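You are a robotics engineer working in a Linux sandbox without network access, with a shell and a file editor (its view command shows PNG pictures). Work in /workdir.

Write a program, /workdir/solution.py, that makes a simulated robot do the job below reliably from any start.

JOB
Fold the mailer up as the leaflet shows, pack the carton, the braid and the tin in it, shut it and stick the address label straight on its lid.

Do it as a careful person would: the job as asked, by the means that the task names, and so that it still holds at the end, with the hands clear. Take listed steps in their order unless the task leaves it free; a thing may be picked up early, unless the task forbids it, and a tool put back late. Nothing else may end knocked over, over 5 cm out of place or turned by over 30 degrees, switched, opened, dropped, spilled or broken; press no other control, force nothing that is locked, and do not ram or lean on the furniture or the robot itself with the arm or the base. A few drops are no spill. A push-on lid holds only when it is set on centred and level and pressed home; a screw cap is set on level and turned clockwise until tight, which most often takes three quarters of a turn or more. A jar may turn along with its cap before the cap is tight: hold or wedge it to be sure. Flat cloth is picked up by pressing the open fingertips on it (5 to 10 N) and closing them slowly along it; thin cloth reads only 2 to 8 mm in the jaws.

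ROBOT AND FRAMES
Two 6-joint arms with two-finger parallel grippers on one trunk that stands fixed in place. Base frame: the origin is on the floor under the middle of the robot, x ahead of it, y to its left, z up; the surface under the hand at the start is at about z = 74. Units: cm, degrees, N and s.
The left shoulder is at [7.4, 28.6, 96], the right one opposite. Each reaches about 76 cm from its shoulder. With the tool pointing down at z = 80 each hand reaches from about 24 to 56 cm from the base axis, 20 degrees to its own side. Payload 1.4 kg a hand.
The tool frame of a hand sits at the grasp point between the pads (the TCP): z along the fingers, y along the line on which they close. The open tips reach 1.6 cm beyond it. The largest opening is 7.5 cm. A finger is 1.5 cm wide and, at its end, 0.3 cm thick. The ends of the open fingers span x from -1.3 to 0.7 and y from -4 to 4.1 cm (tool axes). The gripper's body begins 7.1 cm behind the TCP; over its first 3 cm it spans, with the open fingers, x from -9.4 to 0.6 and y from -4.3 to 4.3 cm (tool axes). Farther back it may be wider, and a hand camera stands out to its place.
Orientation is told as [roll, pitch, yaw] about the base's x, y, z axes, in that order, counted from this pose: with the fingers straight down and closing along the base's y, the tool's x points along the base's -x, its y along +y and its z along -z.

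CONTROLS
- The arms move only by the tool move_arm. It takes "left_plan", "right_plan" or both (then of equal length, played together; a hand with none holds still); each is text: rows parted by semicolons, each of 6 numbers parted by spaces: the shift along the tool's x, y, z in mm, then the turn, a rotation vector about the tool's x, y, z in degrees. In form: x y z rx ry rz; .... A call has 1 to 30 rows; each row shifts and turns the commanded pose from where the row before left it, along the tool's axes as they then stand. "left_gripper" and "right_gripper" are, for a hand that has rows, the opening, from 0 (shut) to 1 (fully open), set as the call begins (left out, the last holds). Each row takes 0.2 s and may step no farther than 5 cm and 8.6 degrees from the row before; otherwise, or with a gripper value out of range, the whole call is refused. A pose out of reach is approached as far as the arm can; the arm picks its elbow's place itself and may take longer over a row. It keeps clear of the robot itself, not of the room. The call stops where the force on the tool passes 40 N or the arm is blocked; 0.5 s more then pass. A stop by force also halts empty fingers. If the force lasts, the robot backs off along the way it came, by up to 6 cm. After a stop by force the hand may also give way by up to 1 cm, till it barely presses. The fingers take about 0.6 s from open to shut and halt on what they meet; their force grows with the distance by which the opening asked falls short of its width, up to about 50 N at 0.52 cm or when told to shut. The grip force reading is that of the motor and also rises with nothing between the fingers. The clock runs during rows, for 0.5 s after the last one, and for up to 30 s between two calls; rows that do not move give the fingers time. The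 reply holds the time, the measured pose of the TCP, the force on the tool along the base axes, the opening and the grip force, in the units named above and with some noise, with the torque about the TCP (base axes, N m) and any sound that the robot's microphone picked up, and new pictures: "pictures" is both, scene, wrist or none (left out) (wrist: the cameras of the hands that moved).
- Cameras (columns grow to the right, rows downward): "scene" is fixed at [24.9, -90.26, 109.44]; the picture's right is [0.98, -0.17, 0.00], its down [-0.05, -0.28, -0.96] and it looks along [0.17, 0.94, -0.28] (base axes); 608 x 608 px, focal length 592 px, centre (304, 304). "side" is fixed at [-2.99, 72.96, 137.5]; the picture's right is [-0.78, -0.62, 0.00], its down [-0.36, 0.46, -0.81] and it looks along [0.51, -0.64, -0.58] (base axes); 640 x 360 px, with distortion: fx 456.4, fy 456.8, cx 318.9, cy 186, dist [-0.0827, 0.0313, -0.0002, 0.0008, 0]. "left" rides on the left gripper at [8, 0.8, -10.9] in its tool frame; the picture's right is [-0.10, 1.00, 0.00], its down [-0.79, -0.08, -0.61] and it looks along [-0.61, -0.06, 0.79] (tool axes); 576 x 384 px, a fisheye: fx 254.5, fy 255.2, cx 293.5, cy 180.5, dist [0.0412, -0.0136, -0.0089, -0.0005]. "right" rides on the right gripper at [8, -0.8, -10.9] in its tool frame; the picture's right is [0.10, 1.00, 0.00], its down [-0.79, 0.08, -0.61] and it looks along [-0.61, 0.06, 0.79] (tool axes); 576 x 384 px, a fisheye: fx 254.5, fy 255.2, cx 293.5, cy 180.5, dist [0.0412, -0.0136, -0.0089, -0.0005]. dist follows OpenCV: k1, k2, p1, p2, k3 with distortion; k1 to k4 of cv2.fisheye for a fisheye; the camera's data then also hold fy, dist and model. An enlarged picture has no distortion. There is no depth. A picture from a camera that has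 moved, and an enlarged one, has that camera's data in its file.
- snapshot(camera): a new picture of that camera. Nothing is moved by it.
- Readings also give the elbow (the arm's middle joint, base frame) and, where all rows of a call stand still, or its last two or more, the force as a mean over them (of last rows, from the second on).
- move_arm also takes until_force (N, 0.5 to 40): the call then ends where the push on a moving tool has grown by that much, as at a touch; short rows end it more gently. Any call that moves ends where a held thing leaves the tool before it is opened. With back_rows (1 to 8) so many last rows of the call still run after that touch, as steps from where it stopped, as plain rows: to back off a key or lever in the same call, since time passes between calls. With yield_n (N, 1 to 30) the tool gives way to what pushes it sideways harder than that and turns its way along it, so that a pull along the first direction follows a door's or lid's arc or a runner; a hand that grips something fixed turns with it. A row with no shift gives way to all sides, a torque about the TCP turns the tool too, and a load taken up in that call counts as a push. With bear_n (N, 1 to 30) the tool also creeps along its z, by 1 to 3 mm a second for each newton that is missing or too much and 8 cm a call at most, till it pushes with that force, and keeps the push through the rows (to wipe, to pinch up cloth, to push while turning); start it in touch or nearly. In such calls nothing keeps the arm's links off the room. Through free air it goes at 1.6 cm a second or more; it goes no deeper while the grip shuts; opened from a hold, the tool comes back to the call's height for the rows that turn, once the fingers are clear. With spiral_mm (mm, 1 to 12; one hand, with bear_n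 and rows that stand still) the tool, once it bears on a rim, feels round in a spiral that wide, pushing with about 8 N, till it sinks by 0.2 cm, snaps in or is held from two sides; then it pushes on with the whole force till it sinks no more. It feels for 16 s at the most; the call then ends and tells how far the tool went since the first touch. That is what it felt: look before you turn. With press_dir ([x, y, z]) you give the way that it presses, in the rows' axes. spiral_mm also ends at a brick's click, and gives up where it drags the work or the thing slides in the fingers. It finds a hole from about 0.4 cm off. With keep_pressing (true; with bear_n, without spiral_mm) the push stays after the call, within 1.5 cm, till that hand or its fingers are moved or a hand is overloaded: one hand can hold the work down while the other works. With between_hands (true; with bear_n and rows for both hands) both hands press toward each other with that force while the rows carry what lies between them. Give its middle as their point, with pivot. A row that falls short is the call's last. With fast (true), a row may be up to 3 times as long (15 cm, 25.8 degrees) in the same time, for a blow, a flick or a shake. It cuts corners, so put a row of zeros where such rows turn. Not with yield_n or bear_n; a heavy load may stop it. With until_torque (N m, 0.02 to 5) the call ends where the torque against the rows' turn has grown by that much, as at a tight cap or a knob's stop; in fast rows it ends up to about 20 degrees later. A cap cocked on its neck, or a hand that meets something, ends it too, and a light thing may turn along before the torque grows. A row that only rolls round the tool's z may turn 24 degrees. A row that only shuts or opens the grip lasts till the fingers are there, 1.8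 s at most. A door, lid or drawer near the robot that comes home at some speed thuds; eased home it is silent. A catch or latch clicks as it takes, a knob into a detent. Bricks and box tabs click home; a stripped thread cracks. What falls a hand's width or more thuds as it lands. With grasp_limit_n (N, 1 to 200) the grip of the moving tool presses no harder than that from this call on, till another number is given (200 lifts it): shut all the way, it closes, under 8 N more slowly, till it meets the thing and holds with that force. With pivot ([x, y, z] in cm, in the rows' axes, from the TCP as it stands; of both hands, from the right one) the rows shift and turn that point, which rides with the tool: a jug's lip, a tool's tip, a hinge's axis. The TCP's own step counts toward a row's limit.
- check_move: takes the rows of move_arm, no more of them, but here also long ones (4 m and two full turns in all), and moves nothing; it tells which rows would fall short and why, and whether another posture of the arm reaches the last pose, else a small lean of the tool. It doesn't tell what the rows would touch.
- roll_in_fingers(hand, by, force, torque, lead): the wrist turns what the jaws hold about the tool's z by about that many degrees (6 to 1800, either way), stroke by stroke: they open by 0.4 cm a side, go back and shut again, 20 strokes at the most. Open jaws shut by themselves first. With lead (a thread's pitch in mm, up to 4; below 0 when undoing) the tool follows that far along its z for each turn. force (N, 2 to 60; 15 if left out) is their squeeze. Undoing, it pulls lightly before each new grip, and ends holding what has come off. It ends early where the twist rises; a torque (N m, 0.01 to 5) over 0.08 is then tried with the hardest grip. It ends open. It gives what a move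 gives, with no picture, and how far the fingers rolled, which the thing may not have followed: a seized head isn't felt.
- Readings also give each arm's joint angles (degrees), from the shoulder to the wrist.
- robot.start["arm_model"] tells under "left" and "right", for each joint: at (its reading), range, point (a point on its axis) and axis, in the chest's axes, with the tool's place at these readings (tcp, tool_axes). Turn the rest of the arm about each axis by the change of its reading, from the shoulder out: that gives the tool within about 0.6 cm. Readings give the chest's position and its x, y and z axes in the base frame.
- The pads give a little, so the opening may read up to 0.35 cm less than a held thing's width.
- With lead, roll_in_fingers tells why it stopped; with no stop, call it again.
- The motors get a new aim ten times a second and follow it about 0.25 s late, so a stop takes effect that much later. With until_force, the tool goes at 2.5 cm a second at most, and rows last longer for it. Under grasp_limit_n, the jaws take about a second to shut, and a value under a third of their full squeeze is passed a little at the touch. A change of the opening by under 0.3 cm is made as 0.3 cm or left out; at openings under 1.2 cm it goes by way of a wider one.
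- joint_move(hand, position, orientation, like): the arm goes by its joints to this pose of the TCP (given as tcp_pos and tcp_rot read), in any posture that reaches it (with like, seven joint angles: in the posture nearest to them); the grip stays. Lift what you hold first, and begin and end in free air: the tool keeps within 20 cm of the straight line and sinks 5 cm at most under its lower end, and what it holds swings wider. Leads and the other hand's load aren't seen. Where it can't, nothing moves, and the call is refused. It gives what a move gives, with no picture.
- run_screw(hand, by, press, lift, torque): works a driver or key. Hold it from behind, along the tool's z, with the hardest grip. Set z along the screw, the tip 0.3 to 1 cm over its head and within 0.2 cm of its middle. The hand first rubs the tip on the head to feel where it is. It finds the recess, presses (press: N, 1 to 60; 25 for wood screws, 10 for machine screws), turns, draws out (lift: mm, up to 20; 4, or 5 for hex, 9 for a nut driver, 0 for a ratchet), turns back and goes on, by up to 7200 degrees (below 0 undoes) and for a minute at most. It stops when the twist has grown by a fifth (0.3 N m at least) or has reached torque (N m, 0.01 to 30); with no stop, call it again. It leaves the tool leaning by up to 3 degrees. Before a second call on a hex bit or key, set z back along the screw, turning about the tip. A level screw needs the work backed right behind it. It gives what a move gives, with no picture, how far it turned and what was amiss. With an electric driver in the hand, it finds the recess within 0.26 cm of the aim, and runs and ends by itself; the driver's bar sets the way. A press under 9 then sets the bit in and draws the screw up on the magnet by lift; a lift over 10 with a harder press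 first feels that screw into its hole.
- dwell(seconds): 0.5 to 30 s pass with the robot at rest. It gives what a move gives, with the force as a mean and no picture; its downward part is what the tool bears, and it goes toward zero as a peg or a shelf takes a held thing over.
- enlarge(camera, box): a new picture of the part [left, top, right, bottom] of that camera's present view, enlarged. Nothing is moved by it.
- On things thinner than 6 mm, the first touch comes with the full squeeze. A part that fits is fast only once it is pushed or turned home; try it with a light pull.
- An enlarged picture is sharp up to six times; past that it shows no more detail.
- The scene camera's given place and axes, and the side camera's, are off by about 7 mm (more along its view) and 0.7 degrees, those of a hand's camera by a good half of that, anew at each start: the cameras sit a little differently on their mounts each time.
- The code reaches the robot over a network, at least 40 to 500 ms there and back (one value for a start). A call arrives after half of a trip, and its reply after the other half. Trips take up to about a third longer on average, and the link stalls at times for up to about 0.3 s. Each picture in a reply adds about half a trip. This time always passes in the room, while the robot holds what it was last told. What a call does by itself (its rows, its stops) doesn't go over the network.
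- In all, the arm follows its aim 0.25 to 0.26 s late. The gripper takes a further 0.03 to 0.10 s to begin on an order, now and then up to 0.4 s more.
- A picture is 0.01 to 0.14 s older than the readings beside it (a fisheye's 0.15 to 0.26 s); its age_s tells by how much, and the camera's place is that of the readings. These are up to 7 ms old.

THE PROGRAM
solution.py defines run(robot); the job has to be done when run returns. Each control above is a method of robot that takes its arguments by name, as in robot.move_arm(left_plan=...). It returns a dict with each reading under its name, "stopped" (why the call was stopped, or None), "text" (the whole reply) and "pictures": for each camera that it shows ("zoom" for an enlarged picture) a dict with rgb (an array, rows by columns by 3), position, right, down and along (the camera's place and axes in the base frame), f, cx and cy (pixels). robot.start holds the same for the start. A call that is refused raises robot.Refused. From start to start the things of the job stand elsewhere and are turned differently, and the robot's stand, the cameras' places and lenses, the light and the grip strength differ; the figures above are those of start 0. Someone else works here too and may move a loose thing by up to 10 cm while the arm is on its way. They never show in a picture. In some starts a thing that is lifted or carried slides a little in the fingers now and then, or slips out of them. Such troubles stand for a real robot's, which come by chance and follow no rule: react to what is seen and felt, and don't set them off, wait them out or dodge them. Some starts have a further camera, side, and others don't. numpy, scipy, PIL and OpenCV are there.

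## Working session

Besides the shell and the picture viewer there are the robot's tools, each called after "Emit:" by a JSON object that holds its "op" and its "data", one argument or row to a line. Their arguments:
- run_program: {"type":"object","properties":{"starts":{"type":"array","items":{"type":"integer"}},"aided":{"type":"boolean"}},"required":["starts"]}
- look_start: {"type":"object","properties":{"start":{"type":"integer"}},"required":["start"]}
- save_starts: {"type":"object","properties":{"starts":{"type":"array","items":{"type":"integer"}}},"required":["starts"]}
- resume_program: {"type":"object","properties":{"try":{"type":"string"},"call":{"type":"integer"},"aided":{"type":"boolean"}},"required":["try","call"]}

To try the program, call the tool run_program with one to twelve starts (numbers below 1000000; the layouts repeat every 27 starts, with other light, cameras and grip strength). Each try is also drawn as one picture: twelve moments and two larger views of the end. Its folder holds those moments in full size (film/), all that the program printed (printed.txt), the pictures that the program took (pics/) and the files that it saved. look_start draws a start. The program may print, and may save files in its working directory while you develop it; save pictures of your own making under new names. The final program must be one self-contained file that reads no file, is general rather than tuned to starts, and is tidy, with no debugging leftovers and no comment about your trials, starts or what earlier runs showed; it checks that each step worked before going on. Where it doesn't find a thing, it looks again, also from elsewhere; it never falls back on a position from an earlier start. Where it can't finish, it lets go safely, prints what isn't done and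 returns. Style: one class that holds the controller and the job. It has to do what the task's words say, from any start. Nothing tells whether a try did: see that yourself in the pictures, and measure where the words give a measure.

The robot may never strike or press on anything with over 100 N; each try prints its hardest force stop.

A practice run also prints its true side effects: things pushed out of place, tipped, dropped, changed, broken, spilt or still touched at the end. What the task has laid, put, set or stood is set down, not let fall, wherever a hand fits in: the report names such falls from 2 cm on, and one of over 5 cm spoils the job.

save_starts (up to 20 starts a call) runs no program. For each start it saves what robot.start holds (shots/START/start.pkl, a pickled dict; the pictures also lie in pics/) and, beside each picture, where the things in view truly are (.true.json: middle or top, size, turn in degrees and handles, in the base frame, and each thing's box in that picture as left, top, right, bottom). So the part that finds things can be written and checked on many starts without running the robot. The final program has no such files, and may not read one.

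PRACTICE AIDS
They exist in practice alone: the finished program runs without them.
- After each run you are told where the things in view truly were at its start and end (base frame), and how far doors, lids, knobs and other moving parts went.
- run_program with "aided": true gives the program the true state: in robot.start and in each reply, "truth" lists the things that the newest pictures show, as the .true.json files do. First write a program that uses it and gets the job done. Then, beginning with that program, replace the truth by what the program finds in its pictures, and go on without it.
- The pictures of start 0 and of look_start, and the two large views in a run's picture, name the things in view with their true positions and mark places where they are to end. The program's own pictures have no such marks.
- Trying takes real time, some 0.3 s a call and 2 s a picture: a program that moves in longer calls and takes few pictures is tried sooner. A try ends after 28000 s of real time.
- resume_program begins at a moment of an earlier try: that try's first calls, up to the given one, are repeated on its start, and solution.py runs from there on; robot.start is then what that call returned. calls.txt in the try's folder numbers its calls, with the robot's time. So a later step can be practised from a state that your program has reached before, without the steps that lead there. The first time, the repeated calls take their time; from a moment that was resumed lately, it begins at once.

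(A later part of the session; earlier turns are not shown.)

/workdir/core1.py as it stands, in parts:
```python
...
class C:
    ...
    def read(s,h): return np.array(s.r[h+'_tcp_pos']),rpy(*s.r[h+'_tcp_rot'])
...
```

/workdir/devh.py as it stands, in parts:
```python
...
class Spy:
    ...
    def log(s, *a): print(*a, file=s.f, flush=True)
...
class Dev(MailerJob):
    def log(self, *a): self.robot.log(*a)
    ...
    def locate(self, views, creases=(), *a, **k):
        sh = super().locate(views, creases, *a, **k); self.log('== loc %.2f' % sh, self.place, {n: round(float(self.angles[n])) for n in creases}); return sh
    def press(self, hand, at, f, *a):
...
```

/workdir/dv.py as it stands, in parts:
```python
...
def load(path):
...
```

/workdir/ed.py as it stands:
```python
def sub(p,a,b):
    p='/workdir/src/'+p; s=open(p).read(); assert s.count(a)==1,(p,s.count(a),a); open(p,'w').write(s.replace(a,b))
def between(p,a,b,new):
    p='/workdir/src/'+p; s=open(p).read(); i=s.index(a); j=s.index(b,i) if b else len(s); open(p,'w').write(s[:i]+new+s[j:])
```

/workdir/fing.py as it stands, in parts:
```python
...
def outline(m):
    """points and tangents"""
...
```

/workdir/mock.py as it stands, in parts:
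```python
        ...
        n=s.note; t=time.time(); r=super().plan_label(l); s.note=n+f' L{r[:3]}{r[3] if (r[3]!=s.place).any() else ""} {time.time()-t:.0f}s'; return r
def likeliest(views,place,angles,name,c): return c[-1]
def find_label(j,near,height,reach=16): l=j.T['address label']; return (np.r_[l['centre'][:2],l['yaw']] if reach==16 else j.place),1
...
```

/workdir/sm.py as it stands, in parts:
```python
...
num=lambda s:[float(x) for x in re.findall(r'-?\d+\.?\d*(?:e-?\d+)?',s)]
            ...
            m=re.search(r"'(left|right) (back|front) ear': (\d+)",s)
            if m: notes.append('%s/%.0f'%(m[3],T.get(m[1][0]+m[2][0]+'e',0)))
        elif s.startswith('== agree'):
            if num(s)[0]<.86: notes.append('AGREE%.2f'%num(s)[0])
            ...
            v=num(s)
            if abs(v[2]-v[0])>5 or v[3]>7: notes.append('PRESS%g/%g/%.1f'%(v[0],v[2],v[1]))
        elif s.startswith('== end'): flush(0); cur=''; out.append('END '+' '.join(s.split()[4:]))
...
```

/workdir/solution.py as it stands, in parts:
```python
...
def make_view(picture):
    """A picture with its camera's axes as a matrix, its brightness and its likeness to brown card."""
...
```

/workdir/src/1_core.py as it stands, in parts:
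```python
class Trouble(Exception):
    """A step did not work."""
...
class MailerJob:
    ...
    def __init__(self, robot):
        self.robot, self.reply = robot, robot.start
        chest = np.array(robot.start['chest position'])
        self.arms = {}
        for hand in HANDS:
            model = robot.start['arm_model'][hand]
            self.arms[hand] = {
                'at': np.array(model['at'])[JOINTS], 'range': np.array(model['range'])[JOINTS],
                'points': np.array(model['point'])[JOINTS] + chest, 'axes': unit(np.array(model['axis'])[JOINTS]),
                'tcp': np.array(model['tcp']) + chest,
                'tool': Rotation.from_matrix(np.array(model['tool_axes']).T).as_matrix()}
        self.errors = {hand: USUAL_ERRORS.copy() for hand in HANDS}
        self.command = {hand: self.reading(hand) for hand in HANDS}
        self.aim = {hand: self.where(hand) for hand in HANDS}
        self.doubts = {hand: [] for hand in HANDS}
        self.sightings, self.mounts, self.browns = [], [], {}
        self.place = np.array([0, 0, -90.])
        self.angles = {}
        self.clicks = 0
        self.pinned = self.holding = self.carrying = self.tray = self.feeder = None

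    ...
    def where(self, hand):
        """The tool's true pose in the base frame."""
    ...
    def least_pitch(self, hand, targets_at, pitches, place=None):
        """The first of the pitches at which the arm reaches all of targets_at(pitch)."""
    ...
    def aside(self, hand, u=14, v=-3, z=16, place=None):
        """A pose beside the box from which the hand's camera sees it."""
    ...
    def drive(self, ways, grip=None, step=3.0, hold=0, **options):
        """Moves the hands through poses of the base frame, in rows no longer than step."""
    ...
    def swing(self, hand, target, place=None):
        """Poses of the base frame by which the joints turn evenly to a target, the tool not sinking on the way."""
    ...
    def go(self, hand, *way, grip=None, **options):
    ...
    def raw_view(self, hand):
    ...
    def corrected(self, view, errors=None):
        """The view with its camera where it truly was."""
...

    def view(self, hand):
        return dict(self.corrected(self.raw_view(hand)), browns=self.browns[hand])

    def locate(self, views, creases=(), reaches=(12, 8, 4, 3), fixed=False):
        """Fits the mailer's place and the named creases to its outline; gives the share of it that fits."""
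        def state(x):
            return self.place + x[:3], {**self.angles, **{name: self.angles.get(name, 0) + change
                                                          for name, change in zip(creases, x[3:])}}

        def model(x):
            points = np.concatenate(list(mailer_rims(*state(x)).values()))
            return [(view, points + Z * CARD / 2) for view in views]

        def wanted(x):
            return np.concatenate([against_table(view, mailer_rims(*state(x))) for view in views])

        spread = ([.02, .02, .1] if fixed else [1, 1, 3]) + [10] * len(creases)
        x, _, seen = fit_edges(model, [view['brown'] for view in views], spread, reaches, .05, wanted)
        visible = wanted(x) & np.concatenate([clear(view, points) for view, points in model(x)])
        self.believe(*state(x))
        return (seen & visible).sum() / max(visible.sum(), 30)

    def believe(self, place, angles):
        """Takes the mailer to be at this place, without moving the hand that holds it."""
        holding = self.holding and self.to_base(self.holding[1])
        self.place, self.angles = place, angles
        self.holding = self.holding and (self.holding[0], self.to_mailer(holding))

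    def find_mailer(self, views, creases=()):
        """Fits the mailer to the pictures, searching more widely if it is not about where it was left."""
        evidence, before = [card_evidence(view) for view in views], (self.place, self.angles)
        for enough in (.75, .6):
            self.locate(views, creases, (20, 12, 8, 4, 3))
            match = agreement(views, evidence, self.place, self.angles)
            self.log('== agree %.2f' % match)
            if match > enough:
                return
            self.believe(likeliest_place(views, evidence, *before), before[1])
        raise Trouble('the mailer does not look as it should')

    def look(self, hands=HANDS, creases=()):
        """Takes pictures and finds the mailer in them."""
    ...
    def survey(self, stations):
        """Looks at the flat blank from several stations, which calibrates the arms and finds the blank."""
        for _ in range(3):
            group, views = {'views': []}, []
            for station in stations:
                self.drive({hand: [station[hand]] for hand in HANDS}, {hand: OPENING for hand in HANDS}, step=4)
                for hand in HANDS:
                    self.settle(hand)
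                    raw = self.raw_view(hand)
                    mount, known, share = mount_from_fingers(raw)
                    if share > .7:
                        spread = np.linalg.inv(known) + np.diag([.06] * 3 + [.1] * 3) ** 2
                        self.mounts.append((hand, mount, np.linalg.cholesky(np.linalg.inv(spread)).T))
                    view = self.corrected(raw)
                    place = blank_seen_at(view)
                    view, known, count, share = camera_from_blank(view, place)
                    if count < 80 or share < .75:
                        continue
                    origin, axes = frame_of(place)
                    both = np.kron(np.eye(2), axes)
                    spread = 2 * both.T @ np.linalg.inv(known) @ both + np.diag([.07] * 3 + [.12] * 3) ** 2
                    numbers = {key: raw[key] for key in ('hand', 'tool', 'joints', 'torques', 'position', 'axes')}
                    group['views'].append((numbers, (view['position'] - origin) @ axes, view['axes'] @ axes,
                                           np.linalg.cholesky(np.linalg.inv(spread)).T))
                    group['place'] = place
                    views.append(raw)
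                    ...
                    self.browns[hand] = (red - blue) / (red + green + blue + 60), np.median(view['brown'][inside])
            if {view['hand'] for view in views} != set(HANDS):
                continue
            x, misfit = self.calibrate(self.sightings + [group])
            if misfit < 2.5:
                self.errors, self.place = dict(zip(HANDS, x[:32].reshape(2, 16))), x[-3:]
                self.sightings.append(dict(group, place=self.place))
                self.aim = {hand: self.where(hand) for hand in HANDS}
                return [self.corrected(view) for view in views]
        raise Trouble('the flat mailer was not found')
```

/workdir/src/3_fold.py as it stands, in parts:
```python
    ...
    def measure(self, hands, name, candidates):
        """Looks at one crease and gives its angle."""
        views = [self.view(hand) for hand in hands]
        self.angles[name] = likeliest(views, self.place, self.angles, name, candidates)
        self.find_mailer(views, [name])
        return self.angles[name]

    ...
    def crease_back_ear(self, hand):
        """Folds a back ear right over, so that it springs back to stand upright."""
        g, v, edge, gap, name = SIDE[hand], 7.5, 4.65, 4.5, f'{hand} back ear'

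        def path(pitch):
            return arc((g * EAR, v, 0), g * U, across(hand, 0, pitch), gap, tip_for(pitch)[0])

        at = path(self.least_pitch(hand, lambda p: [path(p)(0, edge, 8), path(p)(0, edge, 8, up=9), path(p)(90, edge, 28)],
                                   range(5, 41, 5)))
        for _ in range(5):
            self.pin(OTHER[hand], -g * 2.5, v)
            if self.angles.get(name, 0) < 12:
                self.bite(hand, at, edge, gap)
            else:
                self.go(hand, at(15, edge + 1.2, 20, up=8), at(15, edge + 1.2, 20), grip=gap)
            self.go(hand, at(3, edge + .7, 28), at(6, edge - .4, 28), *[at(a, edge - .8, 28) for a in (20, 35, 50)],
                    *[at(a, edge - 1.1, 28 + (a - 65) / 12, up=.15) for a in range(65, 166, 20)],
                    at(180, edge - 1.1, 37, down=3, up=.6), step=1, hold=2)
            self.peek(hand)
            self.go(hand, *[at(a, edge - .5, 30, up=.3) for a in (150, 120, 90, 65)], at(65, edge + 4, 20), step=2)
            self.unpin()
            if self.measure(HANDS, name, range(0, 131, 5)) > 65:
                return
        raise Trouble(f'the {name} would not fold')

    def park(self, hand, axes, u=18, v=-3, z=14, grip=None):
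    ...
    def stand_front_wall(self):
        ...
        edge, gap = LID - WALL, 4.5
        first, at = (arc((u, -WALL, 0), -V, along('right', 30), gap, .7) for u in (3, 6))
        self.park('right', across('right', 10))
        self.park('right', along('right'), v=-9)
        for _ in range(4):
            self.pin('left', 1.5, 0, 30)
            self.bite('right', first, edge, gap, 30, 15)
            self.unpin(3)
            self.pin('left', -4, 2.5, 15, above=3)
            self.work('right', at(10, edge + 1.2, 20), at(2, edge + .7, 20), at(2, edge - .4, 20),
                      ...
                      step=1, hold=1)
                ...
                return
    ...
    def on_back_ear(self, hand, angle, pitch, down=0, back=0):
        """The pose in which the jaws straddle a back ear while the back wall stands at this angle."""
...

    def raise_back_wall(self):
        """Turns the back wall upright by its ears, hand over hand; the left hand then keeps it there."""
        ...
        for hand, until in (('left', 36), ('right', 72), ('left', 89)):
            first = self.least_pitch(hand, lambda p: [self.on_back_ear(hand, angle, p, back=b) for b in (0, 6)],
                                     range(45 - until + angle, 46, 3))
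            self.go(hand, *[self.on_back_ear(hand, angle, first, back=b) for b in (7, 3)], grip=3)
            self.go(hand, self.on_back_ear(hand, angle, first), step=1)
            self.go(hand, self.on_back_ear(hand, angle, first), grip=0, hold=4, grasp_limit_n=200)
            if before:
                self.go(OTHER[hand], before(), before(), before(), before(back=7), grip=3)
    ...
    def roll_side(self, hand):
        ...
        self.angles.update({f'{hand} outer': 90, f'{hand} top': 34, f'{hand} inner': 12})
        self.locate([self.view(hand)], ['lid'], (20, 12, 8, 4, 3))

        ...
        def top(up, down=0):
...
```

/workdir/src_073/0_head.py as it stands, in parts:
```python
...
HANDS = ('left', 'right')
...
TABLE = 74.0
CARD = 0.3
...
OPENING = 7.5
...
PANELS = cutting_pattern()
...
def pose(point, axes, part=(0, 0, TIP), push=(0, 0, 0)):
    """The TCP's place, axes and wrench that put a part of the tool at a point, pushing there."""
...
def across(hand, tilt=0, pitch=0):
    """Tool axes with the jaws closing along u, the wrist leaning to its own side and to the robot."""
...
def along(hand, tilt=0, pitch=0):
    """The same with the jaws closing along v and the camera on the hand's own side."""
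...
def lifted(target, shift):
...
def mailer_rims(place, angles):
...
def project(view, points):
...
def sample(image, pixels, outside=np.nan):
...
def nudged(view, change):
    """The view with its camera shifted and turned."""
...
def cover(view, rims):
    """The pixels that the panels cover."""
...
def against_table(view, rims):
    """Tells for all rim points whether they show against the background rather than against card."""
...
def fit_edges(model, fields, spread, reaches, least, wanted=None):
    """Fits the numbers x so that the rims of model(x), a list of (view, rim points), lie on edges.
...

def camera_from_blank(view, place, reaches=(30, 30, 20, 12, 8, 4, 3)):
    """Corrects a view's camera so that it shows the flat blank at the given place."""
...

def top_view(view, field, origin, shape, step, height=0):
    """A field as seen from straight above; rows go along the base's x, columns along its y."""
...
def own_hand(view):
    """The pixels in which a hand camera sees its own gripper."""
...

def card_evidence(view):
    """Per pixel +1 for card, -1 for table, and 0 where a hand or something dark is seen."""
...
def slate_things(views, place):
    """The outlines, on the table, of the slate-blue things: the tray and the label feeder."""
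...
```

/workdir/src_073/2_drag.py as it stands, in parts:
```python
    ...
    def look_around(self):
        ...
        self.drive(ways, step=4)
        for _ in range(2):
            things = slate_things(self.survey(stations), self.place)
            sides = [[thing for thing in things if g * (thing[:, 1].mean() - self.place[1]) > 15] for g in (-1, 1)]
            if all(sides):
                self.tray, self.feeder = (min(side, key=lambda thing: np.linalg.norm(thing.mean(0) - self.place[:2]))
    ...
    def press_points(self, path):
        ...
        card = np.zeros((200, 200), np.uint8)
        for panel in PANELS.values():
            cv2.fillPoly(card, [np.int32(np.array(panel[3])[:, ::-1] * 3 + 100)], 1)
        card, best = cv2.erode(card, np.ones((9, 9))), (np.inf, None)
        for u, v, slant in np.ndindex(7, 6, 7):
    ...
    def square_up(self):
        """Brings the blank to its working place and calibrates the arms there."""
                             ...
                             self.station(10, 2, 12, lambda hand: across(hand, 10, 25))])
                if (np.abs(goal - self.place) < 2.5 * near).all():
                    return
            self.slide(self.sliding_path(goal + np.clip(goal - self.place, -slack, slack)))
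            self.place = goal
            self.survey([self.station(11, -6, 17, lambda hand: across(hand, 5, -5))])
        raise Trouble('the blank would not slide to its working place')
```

```bash
cd /workdir && cat > t.py <<'E'
from ed import *
between('0_head.py','def camera_from_blank','def top_view','''def camera_from_blank(view, place):
    """Corrects a view's camera so that it shows the flat blank at the given place; also tells how well that fits."""
    rims = mailer_rims(place, {})
    points = np.concatenate(list(rims.values())) + Z * CARD / 2
    clear = (cv2.erode(view['light'], np.ones((7, 7))) > .4 * np.percentile(view['light'], 85)) & ~own_hand(view)
    change, known, seen = fit_edges(lambda x: [(nudged(view, x), points)], [view['brown']], [1] * 3 + [3.5] * 3,
                                    (30, 30, 20, 12, 8, 4, 3), .05, lambda x: against_table(nudged(view, x), rims))
    view = nudged(view, change)
    visible = against_table(view, rims) & (sample(np.float32(clear), project(view, points[:, :1]), 0)[:, 0] > .5)
    return view, known, seen.sum(), (seen & visible).sum() / max(1, visible.sum())


''')
between('0_head.py','def card_evidence','def likeliest(','''def off_table(view):
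    """The pixels whose line of sight passes down on the robot's side of the table's plain top."""
    rows, columns = np.indices(view['light'].shape)
    x, y = (columns - view['cx']) / view['f'], (rows - view['cy']) / view['f']
    radius = np.hypot(x, y) + 1e-9
    angle = radius / (1 + view['dist'][0] * radius ** 2)
    ray = np.dstack([x, y, radius / np.tan(angle)]) @ view['axes']
    ahead, _, height = view['position'] - (view['edge'], 0, TABLE)
    return (ray[..., 2] < 0) & (height * ray[..., 0] < ahead * ray[..., 2])


def card_evidence(view):
    """Per pixel +1 for card, -1 for table, and 0 where a hand, something dark or perhaps the floor is seen."""
    grey, card = view['browns']
    evidence = np.clip((view['brown'] - grey) / (card - grey) * 2 - 1, -1, np.where(off_table(view), 0, 1))
    return evidence * ((view['light'] > .3 * np.percentile(view['light'], 85)) & ~own_hand(view))


def table_edge(views, place):
    """The x from which on the table's top is plain."""
    counts = np.zeros((2, 20))
    for view in views:
        free = (cv2.dilate(cover(view, mailer_rims(place, {})), np.ones((9, 9))) == 0) & ~own_hand(view)
        counts += [np.nansum(top_view(view, np.float32(pixels), (15, -25), (20, 50), 1), 1)
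                   for pixels in (free & (card_evidence(view) < -.5), free)]
    return 16 + max(np.flatnonzero(counts[0] < .4 * counts[1]), default=0)


''')
sub('1_core.py','''    def view(self, hand):
        return dict(self.corrected(self.raw_view(hand)), browns=self.browns[hand])
''','''    def informed(self, raw):
        """The corrected view, with what is known of the table."""
        return dict(self.corrected(raw), browns=self.browns[raw['hand']], edge=self.edge)

    def view(self, hand):
        return self.informed(self.raw_view(hand))
''')
between('1_core.py','    def locate(','    def believe(','''    def locate(self, views, creases=()):
        """Fits the mailer's place and the named creases to its outline."""
        def state(x):
            return self.place + x[:3], {**self.angles, **{name: self.angles.get(name, 0) + change
                                                          for name, change in zip(creases, x[3:])}}

        def model(x):
            points = np.concatenate(list(mailer_rims(*state(x)).values()))
            return [(view, points + Z * CARD / 2) for view in views]

        def wanted(x):
            return np.concatenate([against_table(view, mailer_rims(*state(x))) for view in views])

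        self.believe(*state(fit_edges(model, [view['brown'] for view in views], [1, 1, 3] + [10] * len(creases),
                                      (20, 12, 8, 4, 3), .05, wanted)[0]))

''')
sub('1_core.py','self.locate(views, creases, (20, 12, 8, 4, 3))','self.locate(views, creases)')
sub('3_fold.py',"self.locate([self.view(hand)], ['lid'], (20, 12, 8, 4, 3))","self.locate([self.view(hand)], ['lid'])")
sub('1_core.py','''        for _ in range(3):
            group, views = {'views': []}, []
            for station in stations:
                self.drive({hand: [station[hand]] for hand in HANDS}, {hand: OPENING for hand in HANDS}, step=4)
''','''        for shift in ((0, 0, 0), (2, 0, 3), (0, 0, 6)):
            group, views = {'views': []}, []
            for station in stations:
                self.drive({hand: [lifted(station[hand], shift)] for hand in HANDS}, {hand: OPENING for hand in HANDS}, step=4)
''')
sub('1_core.py','''                    if count < 80 or share < .75:
''','''                    self.log('   view', hand, count, round(share, 2))
                    if count < 80 or share < .68:
''')
sub('1_core.py','return [self.corrected(view) for view in views]','return [self.informed(view) for view in views]')
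sub('1_core.py','''        self.angles = {}
        self.clicks = 0
        self.pinned = self.holding = self.carrying = self.tray = self.feeder = None''','''        self.angles = {}
        self.clicks = self.edge = 0
        self.pinned = self.holding = self.carrying = self.tray = self.feeder = self.working_place = None''')
sub('2_drag.py','''            things = slate_things(self.survey(stations), self.place)
''','''            views = self.survey(stations)
            things, self.edge = slate_things(views, self.place), table_edge(views, self.place)
            self.log('== edge', self.edge)
''')
sub('2_drag.py','''        for panel in PANELS.values():
            cv2.fillPoly(card, [np.int32(np.array(panel[3])[:, ::-1] * 3 + 100)], 1)
''','''        for name, panel in PANELS.items():
            if self.angles.get(name, 0) < 10:
                cv2.fillPoly(card, [np.int32(np.array(panel[3])[:, ::-1] * 3 + 100)], 1)
''')
sub('2_drag.py','''                if (np.abs(goal - self.place) < 2.5 * near).all():
                    return
''','''                if (np.abs(goal - self.place) < 2.5 * near).all():
                    self.working_place = self.place
                    return
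''')
sub('2_drag.py','''        raise Trouble('the blank would not slide to its working place')
''','''        raise Trouble('the blank would not slide to its working place')

    def keep_square(self):
        """Brings the blank back if it has left its working place."""
        if (np.abs(self.place - self.working_place) > [2, 3, 8]).any():
            self.drive({hand: self.swing(hand, self.aside(hand)) for hand in HANDS})
            self.square_up()
''')
sub('3_fold.py','''        self.angles[name] = likeliest(views, self.place, self.angles, name, candidates)
        self.find_mailer(views, [name])
        return''','''        for _ in range(2):
            self.angles[name] = likeliest(views, self.place, self.angles, name, candidates)
            self.find_mailer(views, [name])
        return''')
sub('3_fold.py','''        at = path(self.least_pitch(hand, lambda p: [path(p)(0, edge, 8), path(p)(0, edge, 8, up=9), path(p)(90, edge, 28)],
                                   range(5, 41, 5)))
        for _ in range(5):
''','''        def corners(pitch):
            return [path(pitch)(0, edge, 8), path(pitch)(0, edge, 8, up=9), path(pitch)(90, edge, 28)]

        for _ in range(5):
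            self.keep_square()
            at = path(self.least_pitch(hand, corners, range(5, 41, 5)))
''')
sub('3_fold.py',"if self.measure(HANDS, name, range(0, 131, 5)) > 65:","if self.measure(HANDS, name, range(0, 111, 5)) > 65:")
sub('3_fold.py','''        self.park('right', across('right', 10))
        self.park('right', along('right'), v=-9)
        for _ in range(4):
''','''        for _ in range(4):
            self.keep_square()
            self.drive({'right': self.swing('right', pose((18, -3, 14), across('right', 10)))})
            self.park('right', along('right'), v=-9)
''')
sub('3_fold.py','''            first = self.least_pitch(hand, lambda p: [self.on_back_ear(hand, angle, p, back=b) for b in (0, 6)],
                                     range(45 - until + angle, 46, 3))
            self.go(hand, *[self.on_back_ear(hand, angle, first, back=b) for b in (7, 3)], grip=3)
            self.go(hand, self.on_back_ear(hand, angle, first), step=1)
            self.go(hand, self.on_back_ear(hand, angle, first), grip=0, hold=4, grasp_limit_n=200)
''','''            first = self.least_pitch(hand, lambda p: [self.on_back_ear(hand, angle, p, back=b) for b in (0, 6)],
                                     range(45 - until + angle, 46, 3))
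            self.take_by_ear(hand, angle, first)
''')
sub('3_fold.py','''    def raise_back_wall(self):''','''    def take_by_ear(self, hand, angle, pitch):
        """Pinches a back ear while the back wall stands at this angle."""
        for gap in (3, 4.5, 6):
            self.go(hand, *[self.on_back_ear(hand, angle, pitch, back=back) for back in (7, 3)], grip=gap)
            self.go(hand, self.on_back_ear(hand, angle, pitch), step=1)
            self.go(hand, self.on_back_ear(hand, angle, pitch), grip=0, hold=4, grasp_limit_n=200)
            if .08 < self.gap(hand) < .7:
                return
            self.go(hand, *[self.on_back_ear(hand, angle, pitch, back=back) for back in (0, 0, 0, 9)], grip=gap)
            self.angles['back'] = angle
            self.look([hand], [f'{hand} back ear'])
        raise Trouble(f'the {hand} back ear was missed')

    def raise_back_wall(self):''')
E
python3 t.py; python3 - <<'E'
s=open('/workdir/devh.py').read()
s=s.replace("sh = super().locate(views, creases, *a, **k); self.log('== loc %.2f' % sh,","sh = super().locate(views, creases, *a, **k); self.log('== loc 0',")
open('/workdir/devh.py','w').write(s)
s=open('/workdir/sm.py').read()
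s=s.replace("        elif s.startswith('== agree'):","        elif s.startswith('view '):\n            if num(s)[1]<.8 or num(s)[0]<90: notes.append('V%d/%.2f'%tuple(num(s)))\n        elif s.startswith('== agree'):")
s=s.replace("if m: notes.append('%s/%.0f'%(m[3],T.get(m[1][0]+m[2][0]+'e',0)))","if m and notes[-1:]!=[n1:='%s/%.0f'%(m[3],T.get(m[1][0]+m[2][0]+'e',0))]: notes.append(n1)")
s=s.replace("if abs(v[2]-v[0])>5 or v[3]>7:","if abs(v[2]-v[0])>5 or v[3]>8:")
open('/workdir/sm.py','w').write(s)
E
cat mock.py | head -60; ./b.sh "$(cat stages1.txt)"
```

```text
"""kinematic mock: catches python errors and unreachable poses"""
from dv import truth
import pickle,sys
exec(open('solution.py').read())
class Mock:
    Refused=RuntimeError
    def __init__(s,st): s.start=st; s.r={k:v for k,v in st.items() if k not in('pictures','arm_model')}; s.t=0; s.trace=[]
    def move_arm(s,**k):
        for h in HANDS:
            if h+'_gripper' in k: assert 0<=k[h+'_gripper']<=1; s.r[h+'_finger_gap']=k[h+'_gripper']*7.5
        P={}
        for h in HANDS:
            p=np.array(s.r[h+'_tcp_pos']); R=Rotation.from_euler('xyz',s.r[h+'_tcp_rot'],degrees=True).as_matrix()*[-1,1,-1]; P[h]=[(p,R)]
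            if h+'_plan' not in k: continue
            rows=np.array([r.split() for r in k[h+'_plan'].split(';')],float); n=len(rows); q=np.array(s.r[h+'_joint angles'])[JOINTS]
            assert n<=30 and np.linalg.norm(rows[:,:3],axis=1).max()<=50 and np.linalg.norm(rows[:,3:],axis=1).max()<=8.6,rows
            for r in rows: p=p+R@r[:3]/10; R=R@spin(r[3:]); P[h].append((p,R)); q=s.job.inverse(h,p,R,q)[0]
            s.r[h+'_tcp_pos']=list(p); s.r[h+'_tcp_rot']=list(Rotation.from_matrix(R*[-1,1,-1]).as_euler('xyz',degrees=True)); s.r[h+'_joint angles']=list(np.insert(q,2,0))
        s.t+=.2*n+.5; s.r['t']=round(s.t,1); s.r['text']=''; s.trace.append((P,{h:s.r[h+'_finger_gap'] for h in HANDS},s.job.place.copy(),dict(s.job.angles),[f'{f.name}:{f.lineno}' for f in traceback.extract_stack() if f.filename=='<string>' and f.name not in('go','move','work','<module>','drive')][-1])); return dict(s.r)
    def dwell(s,**k): return dict(s.r)
for _n in dir(Dev):
    if _n[0]=='x': setattr(MailerJob,_n,getattr(Dev,_n))
def rect(c,sz,yaw): return np.array([np.array(c)[:2]+(spin(Z*yaw)@[a*sz[0]/2,b*sz[1]/2,0])[:2] for a,b in ((1,1),(1,-1),(-1,-1),(-1,1))])
class MJ(MailerJob):
    def peek(s,*a): pass
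    def zoom(s,*a,**k): pass
    def log(s,*a): pass
    def zoomb(s,*a): pass
    def view(s,h): return None
    def survey(s,stations):
        for st in stations: s.drive({h:[st[h]] for h in HANDS},{h:7.5 for h in HANDS},step=4)
    def measure(s,hands,name,c,*a,**k): s.angles[name]=90; return 90
    def locate(s,*a,**k): return 1
    def listen(s,r): s.reply=r; s.clicks+=1
    def gap(s,h): return 1
    def press(s,h,at,f,up=.6): s.go(h,at(up,0),at(0,0),at(0,f),step=.5); return 0,f
    def find_mailer(s,*a): pass
    def look(s,*a): pass
    def sight_good(s,name): t=s.T[name]; return np.r_[t['centre'][:2],t['yaw']+90 if name!='tin' else 0]
    def holds_good(s,name): return True
    def lies_in_box(s,name,floor):
        L=[s.hover('right',p,along('right')) for p in ((10,-7,13),(0,-2,13))]; s.drive({'right': s.swing('right', s.aside('right', 10, -7, 13))}); s.go('right', *L, grip=OPENING); s.go('right',L[0], s.aside('right',15,-6)); return True
    def view(s,h): return s
    def roomy_place(s,*a):
        t=time.time(); r=super().roomy_place(*a); s.note=getattr(s,'note','')+f' <{r[0]} {r[1]:.1f} {time.time()-t:.0f}s>'; return r
    def plan_label(s,l):
        n=s.note; t=time.time(); r=super().plan_label(l); s.note=n+f' L{r[:3]}{r[3] if (r[3]!=s.place).any() else ""} {time.time()-t:.0f}s'; return r
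def likeliest(views,place,angles,name,c): return c[-1]
def find_label(j,near,height,reach=16): l=j.T['address label']; return (np.r_[l['centre'][:2],l['yaw']] if reach==16 else j.place),1
def find_held_label(*a): return np.zeros(2),1
def make(n):
    st=pickle.load(open(f'shots/{n}/start.pkl','rb')); r=Mock(st); j=MJ(r); r.job=j; T=truth(n); m=T['mailer']; l=T['address label']; tr=T.get('order tray')
    if tr is None:
        cs=np.array([T[k]['centre'] for k in ('carton','braid','tin') if k in T]); d=cs[0]-cs[-1]; tr=dict(centre=cs.mean(0),yaw=np.degrees(np.arctan2(d[1],d[0]))+90)
    j.tray=rect(tr['centre'],(15,27),tr['yaw']); j.feeder=rect(l['centre']+spin(Z*l['yaw'])@[0,4.05,0],(12,11.8),l['yaw']); j.place=np.array([*m['centre'][:2],m['yaw']]); j.T=T
    for h in HANDS:
        p,R,_=j.to_base(pose((SIDE[h]*20,33,21),across(h)),(0,0,-90)); r.r[h+'_tcp_pos']=list(p); r.r[h+'_tcp_rot']=[0,0,0]; r.r[h+'_joint angles']=list(np.insert(j.inverse(h,p,R)[0],2,0))
    j.reply=dict(r.r); j.command={h:j.reading(h) for h in HANDS}; j.aim={h:j.where(h) for h in HANDS}; return j

from scipy.spatial import cKDTree
```

Emit:
{"op": "run_program", "data": {
  "starts": [27,55,85,113],
  "aided": true
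}}

```text
start 27: the program ran to its end; ended at 363 s after 207 calls; force stops 3, the hardest at 47 N; side effects: parcel left back ear is still touched; parcel right side is still touched; picture: runs/077_start27/film.png
truly, at the start (base frame, cm): mailer middle [38.9, 1.0, 74.1], turned -22.0 degrees; carton middle [37.7, -37.2, 75.2], turned -42.0 degrees; mailer inside top [39.0, 1.4, 74.3], turned -22.0 degrees; braid middle [43.5, -31.4, 75.2], turned -49.0 degrees; tin middle [49.3, -25.4, 75.2], turned -37.0 degrees; address label middle [40.3, 43.1, 81.5], turned -97.0 degrees; mailer left back ear middle [31.6, 13.2, 74.1], turned to 0.0 degrees (shut 90.0, open 0.0); mailer left outer wall middle [26.8, 5.8, 74.1], turned to -0.0 degrees (shut 90.0, open 0.0); mailer left wall top middle [23.1, 7.3, 74.1], turned to -0.0 degrees (shut 90.0, open 0.0); mailer back wall middle [42.1, 9.2, 74.1], turned to -0.0 degrees (shut 90.0, open 0.0); mailer left lid wing middle [35.1, 21.2, 74.1], turned to 0.0 degrees (shut 90.0, open 0.0); mailer left inner wall middle [19.5, 8.7, 74.1], turned to -0.0 degrees (shut 90.0, open 0.0); order tray middle [43.5, -31.4, 74.6], turned -45.0 degrees; mailer left front ear middle [25.2, -2.8, 74.1], turned to -0.0 degrees (shut 90.0, open 0.0); mailer lid middle [45.3, 17.3, 74.1], turned to -0.0 degrees (shut 90.0, open 0.0); mailer front wall middle [35.6, -7.1, 74.1], turned to 0.0 degrees (shut 90.0, open 0.0)
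truly, at the end (base frame, cm): mailer middle [39.6, 7.9, 74.1], turned -84.0 degrees; carton middle [37.7, -37.2, 75.2], turned -42.0 degrees; mailer inside top [40.0, 7.9, 74.3], turned -84.0 degrees; braid middle [43.5, -31.4, 75.2], turned -49.0 degrees; tin middle [49.3, -25.4, 75.2], turned -37.0 degrees; address label middle [40.3, 43.1, 81.5], turned -97.0 degrees; mailer left back ear middle [41.7, 17.2, 77.8], turned to 89.8 degrees (shut 90.0, open 0.0); mailer right wall top middle [40.8, -3.1, 81.5], turned to 44.7 degrees (shut 90.0, open 0.0); mailer right inner wall middle [40.4, 0.6, 81.8], turned to 60.1 degrees (shut 90.0, open 0.0); mailer left front ear middle [35.6, 16.3, 77.8], turned to 94.5 degrees (shut 90.0, open 0.0); mailer right front ear middle [37.5, -1.2, 77.8], turned to 94.2 degrees (shut 90.0, open 0.0); mailer right outer wall middle [40.7, -2.3, 77.7], turned to 74.8 degrees (shut 90.0, open 0.0); mailer left outer wall middle [38.3, 20.8, 74.2], turned to 0.2 degrees (shut 90.0, open 0.0); mailer right back ear middle [43.6, -0.7, 77.8], turned to 90.7 degrees (shut 90.0, open 0.0); mailer right lid wing middle [46.5, -2.3, 86.3], turned to 0.1 degrees (shut 90.0, open 0.0); mailer left lid wing middle [44.2, 19.3, 86.3], turned to 0.2 degrees (shut 90.0, open 0.0)
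truly, parts that move: mailer left back ear turns from 90 (shut) to 0 (open) degrees: 0 at the start, 0 to 172 on the way, 89.8 at the end; mailer left outer wall turns from 90 (shut) to 0 (open) degrees: -0 at the start, -0 to 6.9 on the way, 0.2 at the end; mailer left wall top turns from 90 (shut) to 0 (open) degrees: -0 at the start, -0 to -0 on the way, 0 at the end; mailer back wall turns from 90 (shut) to 0 (open) degrees: -0 at the start, -0 to 87.2 on the way, 87.2 at the end; mailer left lid wing turns from 90 (shut) to 0 (open) degrees: 0 at the start, 0 to 0.2 on the way, 0.2 at the end; mailer left inner wall turns from 90 (shut) to 0 (open) degrees: -0 at the start, -0 to -0 on the way, 0 at the end; mailer left front ear turns from 90 (shut) to 0 (open) degrees: -0 at the start, -35.2 to 172 on the way, 94.5 at the end; mailer lid turns from 90 (shut) to 0 (open) degrees: -0 at the start, -0 to -0 on the way, 0 at the end

start 55: the program ran to its end; ended at 35 s after 25 calls; force stops 0; side effects: none; picture: runs/077_start55/film.png
truly, at the start (base frame, cm): mailer middle [45.6, -3.5, 74.1], turned -109.0 degrees; carton middle [58.6, -35.9, 75.2], turned 93.0 degrees; mailer inside top [46.0, -3.6, 74.3], turned -109.0 degrees; braid middle [50.4, -36.0, 75.2], turned 86.0 degrees; tin middle [42.1, -36.0, 75.2], turned 98.0 degrees; address label middle [49.9, 39.5, 81.5], turned -106.0 degrees; mailer front wall middle [37.3, -0.7, 74.1], turned to 0.0 degrees (shut 90.0, open 0.0); mailer left front ear middle [41.1, 9.9, 74.1], turned to -0.0 degrees (shut 90.0, open 0.0); mailer right front ear middle [33.8, -11.4, 74.1], turned to -0.0 degrees (shut 90.0, open 0.0); mailer left outer wall middle [49.8, 8.8, 74.1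], turned to -0.0 degrees (shut 90.0, open 0.0); mailer left wall top middle [51.1, 12.6, 74.1], turned to 0.0 degrees (shut 90.0, open 0.0); mailer right outer wall middle [41.5, -15.8, 74.1], turned to -0.0 degrees (shut 90.0, open 0.0); mailer left inner wall middle [52.3, 16.3, 74.1], turned to 0.0 degrees (shut 90.0, open 0.0); mailer right wall top middle [40.2, -19.6, 74.1], turned to 0.0 degrees (shut 90.0, open 0.0); mailer back wall middle [54.0, -6.3, 74.1], turned to -0.0 degrees (shut 90.0, open 0.0); mailer left back ear middle [57.5, 4.4, 74.1], turned to 0.0 degrees (shut 90.0, open 0.0)
truly, at the end (base frame, cm): mailer middle [39.0, -0.6, 74.2], turned -97.0 degrees; carton middle [58.6, -35.9, 75.2], turned 93.0 degrees; mailer inside top [39.4, -0.6, 74.3], turned -97.0 degrees; braid middle [50.4, -36.0, 75.2], turned 86.0 degrees; tin middle [42.1, -36.0, 75.2], turned 98.0 degrees; address label middle [49.9, 39.5, 81.5], turned -106.0 degrees; mailer left front ear middle [31.7, 11.6, 74.2], turned to 0.0 degrees (shut 90.0, open 0.0); mailer right front ear middle [29.1, -10.8, 74.2], turned to 0.0 degrees (shut 90.0, open 0.0); mailer right outer wall middle [37.5, -13.5, 74.2], turned to -0.0 degrees (shut 90.0, open 0.0); mailer right wall top middle [37.0, -17.4, 74.2], turned to 0.1 degrees (shut 90.0, open 0.0); mailer left outer wall middle [40.5, 12.4, 74.2], turned to -0.0 degrees (shut 90.0, open 0.0); mailer left wall top middle [40.9, 16.3, 74.2], turned to 0.0 degrees (shut 90.0, open 0.0); mailer right inner wall middle [36.6, -21.3, 74.2], turned to 0.0 degrees (shut 90.0, open 0.0); mailer front wall middle [30.3, 0.4, 74.2], turned to 0.0 degrees (shut 90.0, open 0.0); mailer left inner wall middle [41.3, 20.2, 74.2], turned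 to 0.0 degrees (shut 90.0, open 0.0); mailer right back ear middle [46.3, -12.7, 74.2], turned to 0.1 degrees (shut 90.0, open 0.0)
truly, parts that move: mailer front wall turns from 90 (shut) to 0 (open) degrees: 0 at the start, 0 to 0 on the way, 0 at the end; mailer left front ear turns from 90 (shut) to 0 (open) degrees: -0 at the start, -0 to -0 on the way, 0 at the end; mailer right front ear turns from 90 (shut) to 0 (open) degrees: -0 at the start, -0 to -0 on the way, 0 at the end; mailer left outer wall turns from 90 (shut) to 0 (open) degrees: -0 at the start, -0 to -0 on the way, -0 at the end; mailer left wall top turns from 90 (shut) to 0 (open) degrees: 0 at the start, 0 to 0 on the way, 0 at the end; mailer right outer wall turns from 90 (shut) to 0 (open) degrees: -0 at the start, -0 to -0 on the way, -0 at the end; mailer left inner wall turns from 90 (shut) to 0 (open) degrees: 0 at the start, 0 to 0 on the way, 0 at the end; mailer right wall top turns from 90 (shut) to 0 (open) degrees: 0 at the start, 0 to 0.1 on the way, 0.1 at the end

start 85: the program ran to its end; ended at 687 s after 379 calls; force stops 0; side effects: none; picture: runs/077_start85/film.png
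truly, at the start (base frame, cm): mailer middle [48.9, 12.1, 74.1], turned -124.0 degrees; carton middle [45.9, -29.4, 75.2], turned -97.0 degrees; mailer inside top [49.3, 11.9, 74.3], turned -124.0 degrees; braid middle [54.0, -30.8, 75.2], turned -104.0 degrees; tin middle [62.2, -32.2, 75.2], turned -92.0 degrees; address label middle [43.3, 39.3, 81.5], turned -79.0 degrees; label feeder middle [47.3, 40.0, 77.7], turned -79.0 degrees; mailer left front ear middle [48.0, 26.3, 74.1], turned to -0.0 degrees (shut 90.0, open 0.0); mailer front wall middle [41.6, 17.0, 74.1], turned to 0.0 degrees (shut 90.0, open 0.0); order tray middle [54.0, -30.8, 74.6], turned -100.0 degrees; mailer left wall top middle [58.3, 26.3, 74.1], turned to 0.0 degrees (shut 90.0, open 0.0); mailer left outer wall middle [56.1, 23.0, 74.1], turned to -0.0 degrees (shut 90.0, open 0.0); mailer left inner wall middle [60.5, 29.5, 74.1], turned to 0.0 degrees (shut 90.0, open 0.0)
truly, at the end (base frame, cm): mailer middle [42.1, 1.8, 74.1], turned -83.0 degrees; carton middle [42.7, 4.5, 75.1], turned -173.0 degrees; mailer inside top [42.5, 1.9, 74.3], turned -83.0 degrees; braid middle [43.0, -1.5, 75.1], turned -174.0 degrees; tin middle [42.7, 4.5, 76.7], turned -77.0 degrees; address label middle [43.0, -0.4, 81.4], turned -81.0 degrees; mailer right wall top middle [43.3, -7.1, 81.5], turned to 85.6 degrees (shut 90.0, open 0.0); mailer right lid wing middle [43.4, -5.7, 78.6], turned to 102.9 degrees (shut 90.0, open 0.0); mailer right front ear middle [40.4, -7.5, 77.7], turned to 89.5 degrees (shut 90.0, open 0.0); mailer right outer wall middle [43.3, -7.5, 77.8], turned to 89.6 degrees (shut 90.0, open 0.0); mailer right inner wall middle [43.2, -6.7, 77.9], turned to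 93.8 degrees (shut 90.0, open 0.0); mailer right back ear middle [46.1, -6.8, 77.6], turned to 89.5 degrees (shut 90.0, open 0.0); mailer left wall top middle [41.0, 10.8, 81.4], turned to 94.4 degrees (shut 90.0, open 0.0); mailer lid middle [42.2, 1.8, 81.2], turned to 91.5 degrees (shut 90.0, open 0.0); mailer left outer wall middle [40.9, 11.1, 77.8], turned to 89.7 degrees (shut 90.0, open 0.0); mailer left front ear middle [38.1, 10.4, 77.7], turned to 89.5 degrees (shut 90.0, open 0.0)
truly, parts that move: mailer left front ear turns from 90 (shut) to 0 (open) degrees: -0 at the start, -31.8 to 172 on the way, 89.5 at the end; mailer front wall turns from 90 (shut) to 0 (open) degrees: 0 at the start, 0 to 148.1 on the way, 89.3 at the end; mailer left wall top turns from 90 (shut) to 0 (open) degrees: 0 at the start, 0 to 99.1 on the way, 94.4 at the end; mailer left outer wall turns from 90 (shut) to 0 (open) degrees: -0 at the start, -0 to 90.4 on the way, 89.7 at the end; mailer left inner wall turns from 90 (shut) to 0 (open) degrees: 0 at the start, 0 to 109.9 on the way, 85 at the end; mailer right front ear turns from 90 (shut) to 0 (open) degrees: -0 at the start, -31.8 to 172 on the way, 89.5 at the end; mailer right inner wall turns from 90 (shut) to 0 (open) degrees: 0 at the start, 0 to 110.9 on the way, 93.8 at the end; mailer right wall top turns from 90 (shut) to 0 (open) degrees: 0 at the start, 0 to 99 on the way, 85.6 at the end

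start 113: the program ran to its end; ended at 676 s after 377 calls; force stops 0; side effects: none; picture: runs/077_start113/film.png
truly, at the start (base frame, cm): mailer middle [40.5, 5.3, 74.1], turned -93.0 degrees; carton middle [47.9, -28.7, 75.2], turned 177.0 degrees; mailer inside top [40.9, 5.3, 74.3], turned -93.0 degrees; braid middle [47.0, -36.9, 75.2], turned 170.0 degrees; tin middle [46.2, -45.1, 75.2], turned -178.0 degrees; address label middle [42.0, 38.3, 81.5], turned -115.0 degrees; label feeder middle [45.7, 36.6, 77.7], turned -115.0 degrees; mailer left inner wall middle [41.5, 26.2, 74.1], turned to 0.0 degrees (shut 90.0, open 0.0); mailer left wall top middle [41.3, 22.3, 74.1], turned to 0.0 degrees (shut 90.0, open 0.0); mailer left front ear middle [32.4, 17.0, 74.1], turned to -0.0 degrees (shut 90.0, open 0.0); mailer left outer wall middle [41.1, 18.3, 74.1], turned to -0.0 degrees (shut 90.0, open 0.0); order tray middle [47.0, -36.9, 74.6], turned 174.0 degrees; mailer left back ear middle [49.6, 16.2, 74.1], turned to 0.0 degrees (shut 90.0, open 0.0); mailer front wall middle [31.7, 5.7, 74.1], turned to -0.0 degrees (shut 90.0, open 0.0); mailer left lid wing middle [58.3, 15.4, 74.1], turned to 0.0 degrees (shut 90.0, open 0.0)
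truly, at the end (base frame, cm): mailer middle [45.5, -6.3, 74.1], turned -112.0 degrees; carton middle [47.5, -4.3, 75.1], turned 156.0 degrees; mailer inside top [45.9, -6.4, 74.3], turned -112.0 degrees; braid middle [44.6, -9.8, 75.1], turned 157.0 degrees; tin middle [46.5, -4.3, 76.7], turned 171.0 degrees; address label middle [45.2, -8.6, 81.4], turned -111.0 degrees; mailer right wall top middle [42.2, -14.7, 81.5], turned to 90.2 degrees (shut 90.0, open 0.0); mailer right lid wing middle [42.9, -13.4, 78.6], turned to 102.8 degrees (shut 90.0, open 0.0); mailer right front ear middle [39.5, -13.6, 77.7], turned to 89.7 degrees (shut 90.0, open 0.0); mailer right outer wall middle [42.1, -15.0, 77.8], turned to 89.6 degrees (shut 90.0, open 0.0); mailer right inner wall middle [42.3, -14.3, 77.9], turned to 89.3 degrees (shut 90.0, open 0.0); mailer right back ear middle [44.8, -15.7, 77.6], turned to 89.5 degrees (shut 90.0, open 0.0); mailer left wall top middle [48.8, 2.1, 81.5], turned to 88.1 degrees (shut 90.0, open 0.0); mailer lid middle [45.5, -6.3, 81.2], turned to 91.5 degrees (shut 90.0, open 0.0); mailer left outer wall middle [48.9, 2.4, 77.8], turned to 89.6 degrees (shut 90.0, open 0.0); mailer left front ear middle [46.1, 3.2, 77.7], turned to 89.7 degrees (shut 90.0, open 0.0)
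truly, parts that move: mailer left inner wall turns from 90 (shut) to 0 (open) degrees: 0 at the start, 0 to 110.7 on the way, 91.3 at the end; mailer left wall top turns from 90 (shut) to 0 (open) degrees: 0 at the start, 0 to 98.9 on the way, 88.1 at the end; mailer left front ear turns from 90 (shut) to 0 (open) degrees: -0 at the start, -27.2 to 172 on the way, 89.7 at the end; mailer left outer wall turns from 90 (shut) to 0 (open) degrees: -0 at the start, -0 to 90.5 on the way, 89.6 at the end; mailer left back ear turns from 90 (shut) to 0 (open) degrees: 0 at the start, 0 to 172 on the way, 89.5 at the end; mailer front wall turns from 90 (shut) to 0 (open) degrees: -0 at the start, -0 to 146.4 on the way, 89.3 at the end; mailer left lid wing turns from 90 (shut) to 0 (open) degrees: 0 at the start, 0 to 172 on the way, 103.1 at the end; mailer right inner wall turns from 90 (shut) to 0 (open) degrees: 0 at the start, 0 to 110.8 on the way, 89.3 at the end
```

```bash
cd /workdir && python3 sm.py 4
```

```text
# 077_start113 look_around@0:edge 22 square_up@11:(39 3 -90 0) back_ear_r@31:84/90 back_ear_l@47:83/90 stand_front@63:146,87 front_ear_l@88:91/95 front_ear_r@101:99/95 raise_back@114:33,69,86,86 roll_r@136 lock_r@146:99,69,69,78,click,90 change_hands@174:(38.5 -9.5 -90 0) roll_l@183 lock_l@193:99,69,69,69,click,88 set_box_aside@220 pack@228:c9,c6,c4,IN(-2.8 0.8 -1 0.9),b9,b9,b8,IN(3.4 0.8 -2 0.8),t9,t9,t7,IN(-2.9 0.8 0.9) wings@289 shut_lid@308:tuck110/108,lid91/60 stick_label@330:L10,L10,plan(1.3 0 45 1),L10,L10,held(-0.3 -0.5 0.98),stuck(2.4 1.00) END 377 real 1215
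  off [-0.7  0.3  0.9] roll_r(-0.0 0.6 0.0)
# 077_start27 look_around@0:edge 22 square_up@11:(39 4.5 -90 0) back_ear_r@52:89/91 back_ear_l@68:87/91 stand_front@84:149,89 front_ear_l@109:88/95 front_ear_r@122:95/96 raise_back@135:34,66,83,84 roll_r@157 lock_r@167:94,69,70,STOP180r,STOP187r,STOP194r,STOP201r,ERR Trouble('the right side wall would not lock') lock_side:1302,45 END 207 real 652
  off [ 0.3 -1.8 -2.8]
# 077_start55 look_around@0:edge 33 square_up@11:(39 0 -90 0),V174/0.60,V193/0.73,V194/0.67,V204/0.78,V177/0.65,V203/0.77,ERR Trouble('the flat mailer was not found') square_up:1043 survey:932 END 25 real 57
# 077_start85 look_around@0:edge 27 square_up@11:(39 2.5 -90 0),V223/0.76,V223/0.77,V181/0.75,V177/0.75 back_ear_r@38:89/91 back_ear_l@54:87/91 stand_front@70:148,88 front_ear_l@95:89/94 front_ear_r@108:99/94 raise_back@121:34,70,87,88 roll_r@143 lock_r@153:99,69,69,STOP166r,70,70,69,STOP185r,click change_hands@189:(38.5 0 -82.5 0) roll_l@198 lock_l@208:99,70,click,81,95 set_box_aside@232 pack@240:c8,c9,c7,IN(-3.1 0.9 1 0.9),b8,b9,b8,IN(2.9 1.0 5 0.7),t8,t9,t6,IN(-3.5 1.4 0.9) wings@301 shut_lid@320:tuck110/108,lid87/59 stick_label@342:L10,L9,plan(-0.5 0 45 -1),held(0.2 -0.6 0.98),stuck(0.7 0.96) END 379 real 1230
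  off [-0.8 -1.3 -1.7]
```

```bash
cd /workdir && ls runs/077_start55/pics | tr '\n' ' '; cat > t.py <<'E'
import json,numpy as np,cv2,sys,glob
from solution import *
np.set_printoptions(precision=2,suppress=True)
ims=[]
for f in sorted(glob.glob('runs/077_start55/pics/*_left.json')+glob.glob('runs/077_start55/pics/*_right.json'))[-6:-4]:
    p=json.load(open(f)); p['rgb']=cv2.imread(f[:-4]+'png')[...,::-1]
    view=make_view(p); place=np.array([39.2,-.6,-97])
    rims = mailer_rims(place, {})
    points = np.concatenate(list(rims.values())) + Z * CARD / 2
    change, known, seen = fit_edges(lambda x: [(nudged(view, x), points)], [view['brown']], [1] * 3 + [3.5] * 3,
                                    (30, 30, 20, 12, 8, 4, 3), .05, lambda x: against_table(nudged(view, x), rims))
    v=nudged(view,change); vis=against_table(v,rims)
    b=cv2.resize(np.clip(p['rgb']*1.4,0,255).astype(np.uint8)[20:320,70:500],None,fx=1.5,fy=1.5)
    for q,s,w in zip(project(v,points[:,0]),seen,vis):
        if w: cv2.circle(b,tuple(np.int32((q-[70,20])*1.5)),1,(0,255,0) if s else (255,0,0),-1)
    ims.append(b)
cv2.imwrite('v/m.png',np.hstack(ims)[...,::-1])
E
python3 t.py
```

```text
000_left.json 000_left.png 000_right.json 000_right.png 000_scene.json 000_scene.png 000_side.json 000_side.png 003_left.json 003_left.png 004_right.json 004_right.png 007_left.json 007_left.png 008_right.json 008_right.png 011_left.json 011_left.png 012_right.json 012_right.png 021_left.json 021_left.png 022_right.json 022_right.png 025_left.json 025_left.png 026_right.json 026_right.png 028_left.json 028_left.png 029_right.json 029_right.png 030_zoom.json 030_zoom.png 
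```

View /workdir/v/m.png

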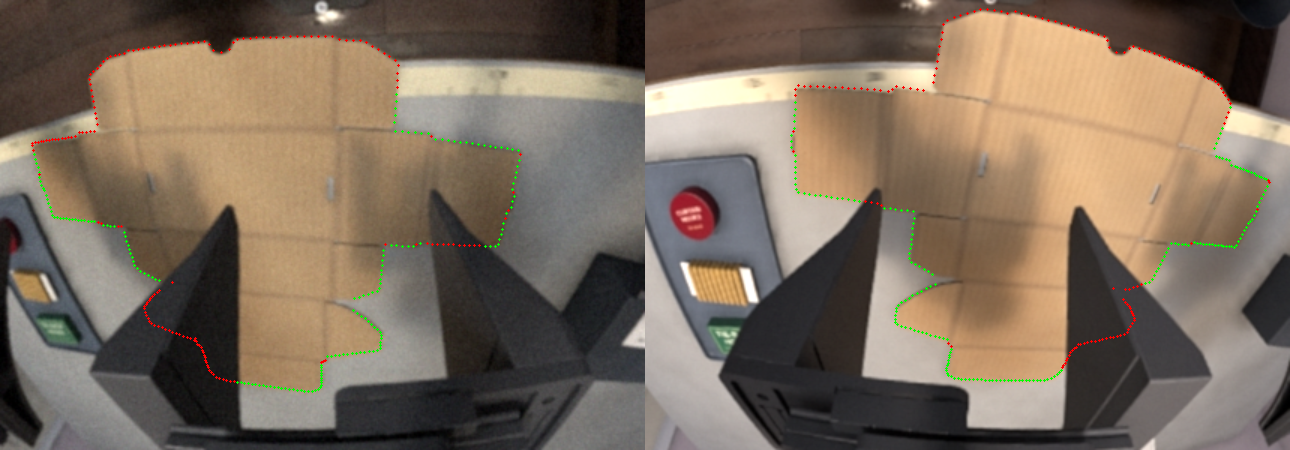

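```bash
cd /workdir && awk '/== roll_side/,0' runs/077_start27/log.txt | cut -c1-190 | head -60; ls runs/077_start27/pics | tail -22 | tr '\n' ' '
```

```text
163_right.json 163_right.png 171_left.json 171_left.png 178_right.json 178_right.png 184_left.json 184_left.png 188_right.json 188_right.png 194_right.json 194_right.png 198_right.json 198_right.png 203_right.json 203_right.png 206_right.json 206_right.png 213_right.json 213_right.png 243_zoom.json 243_zoom.png 
```

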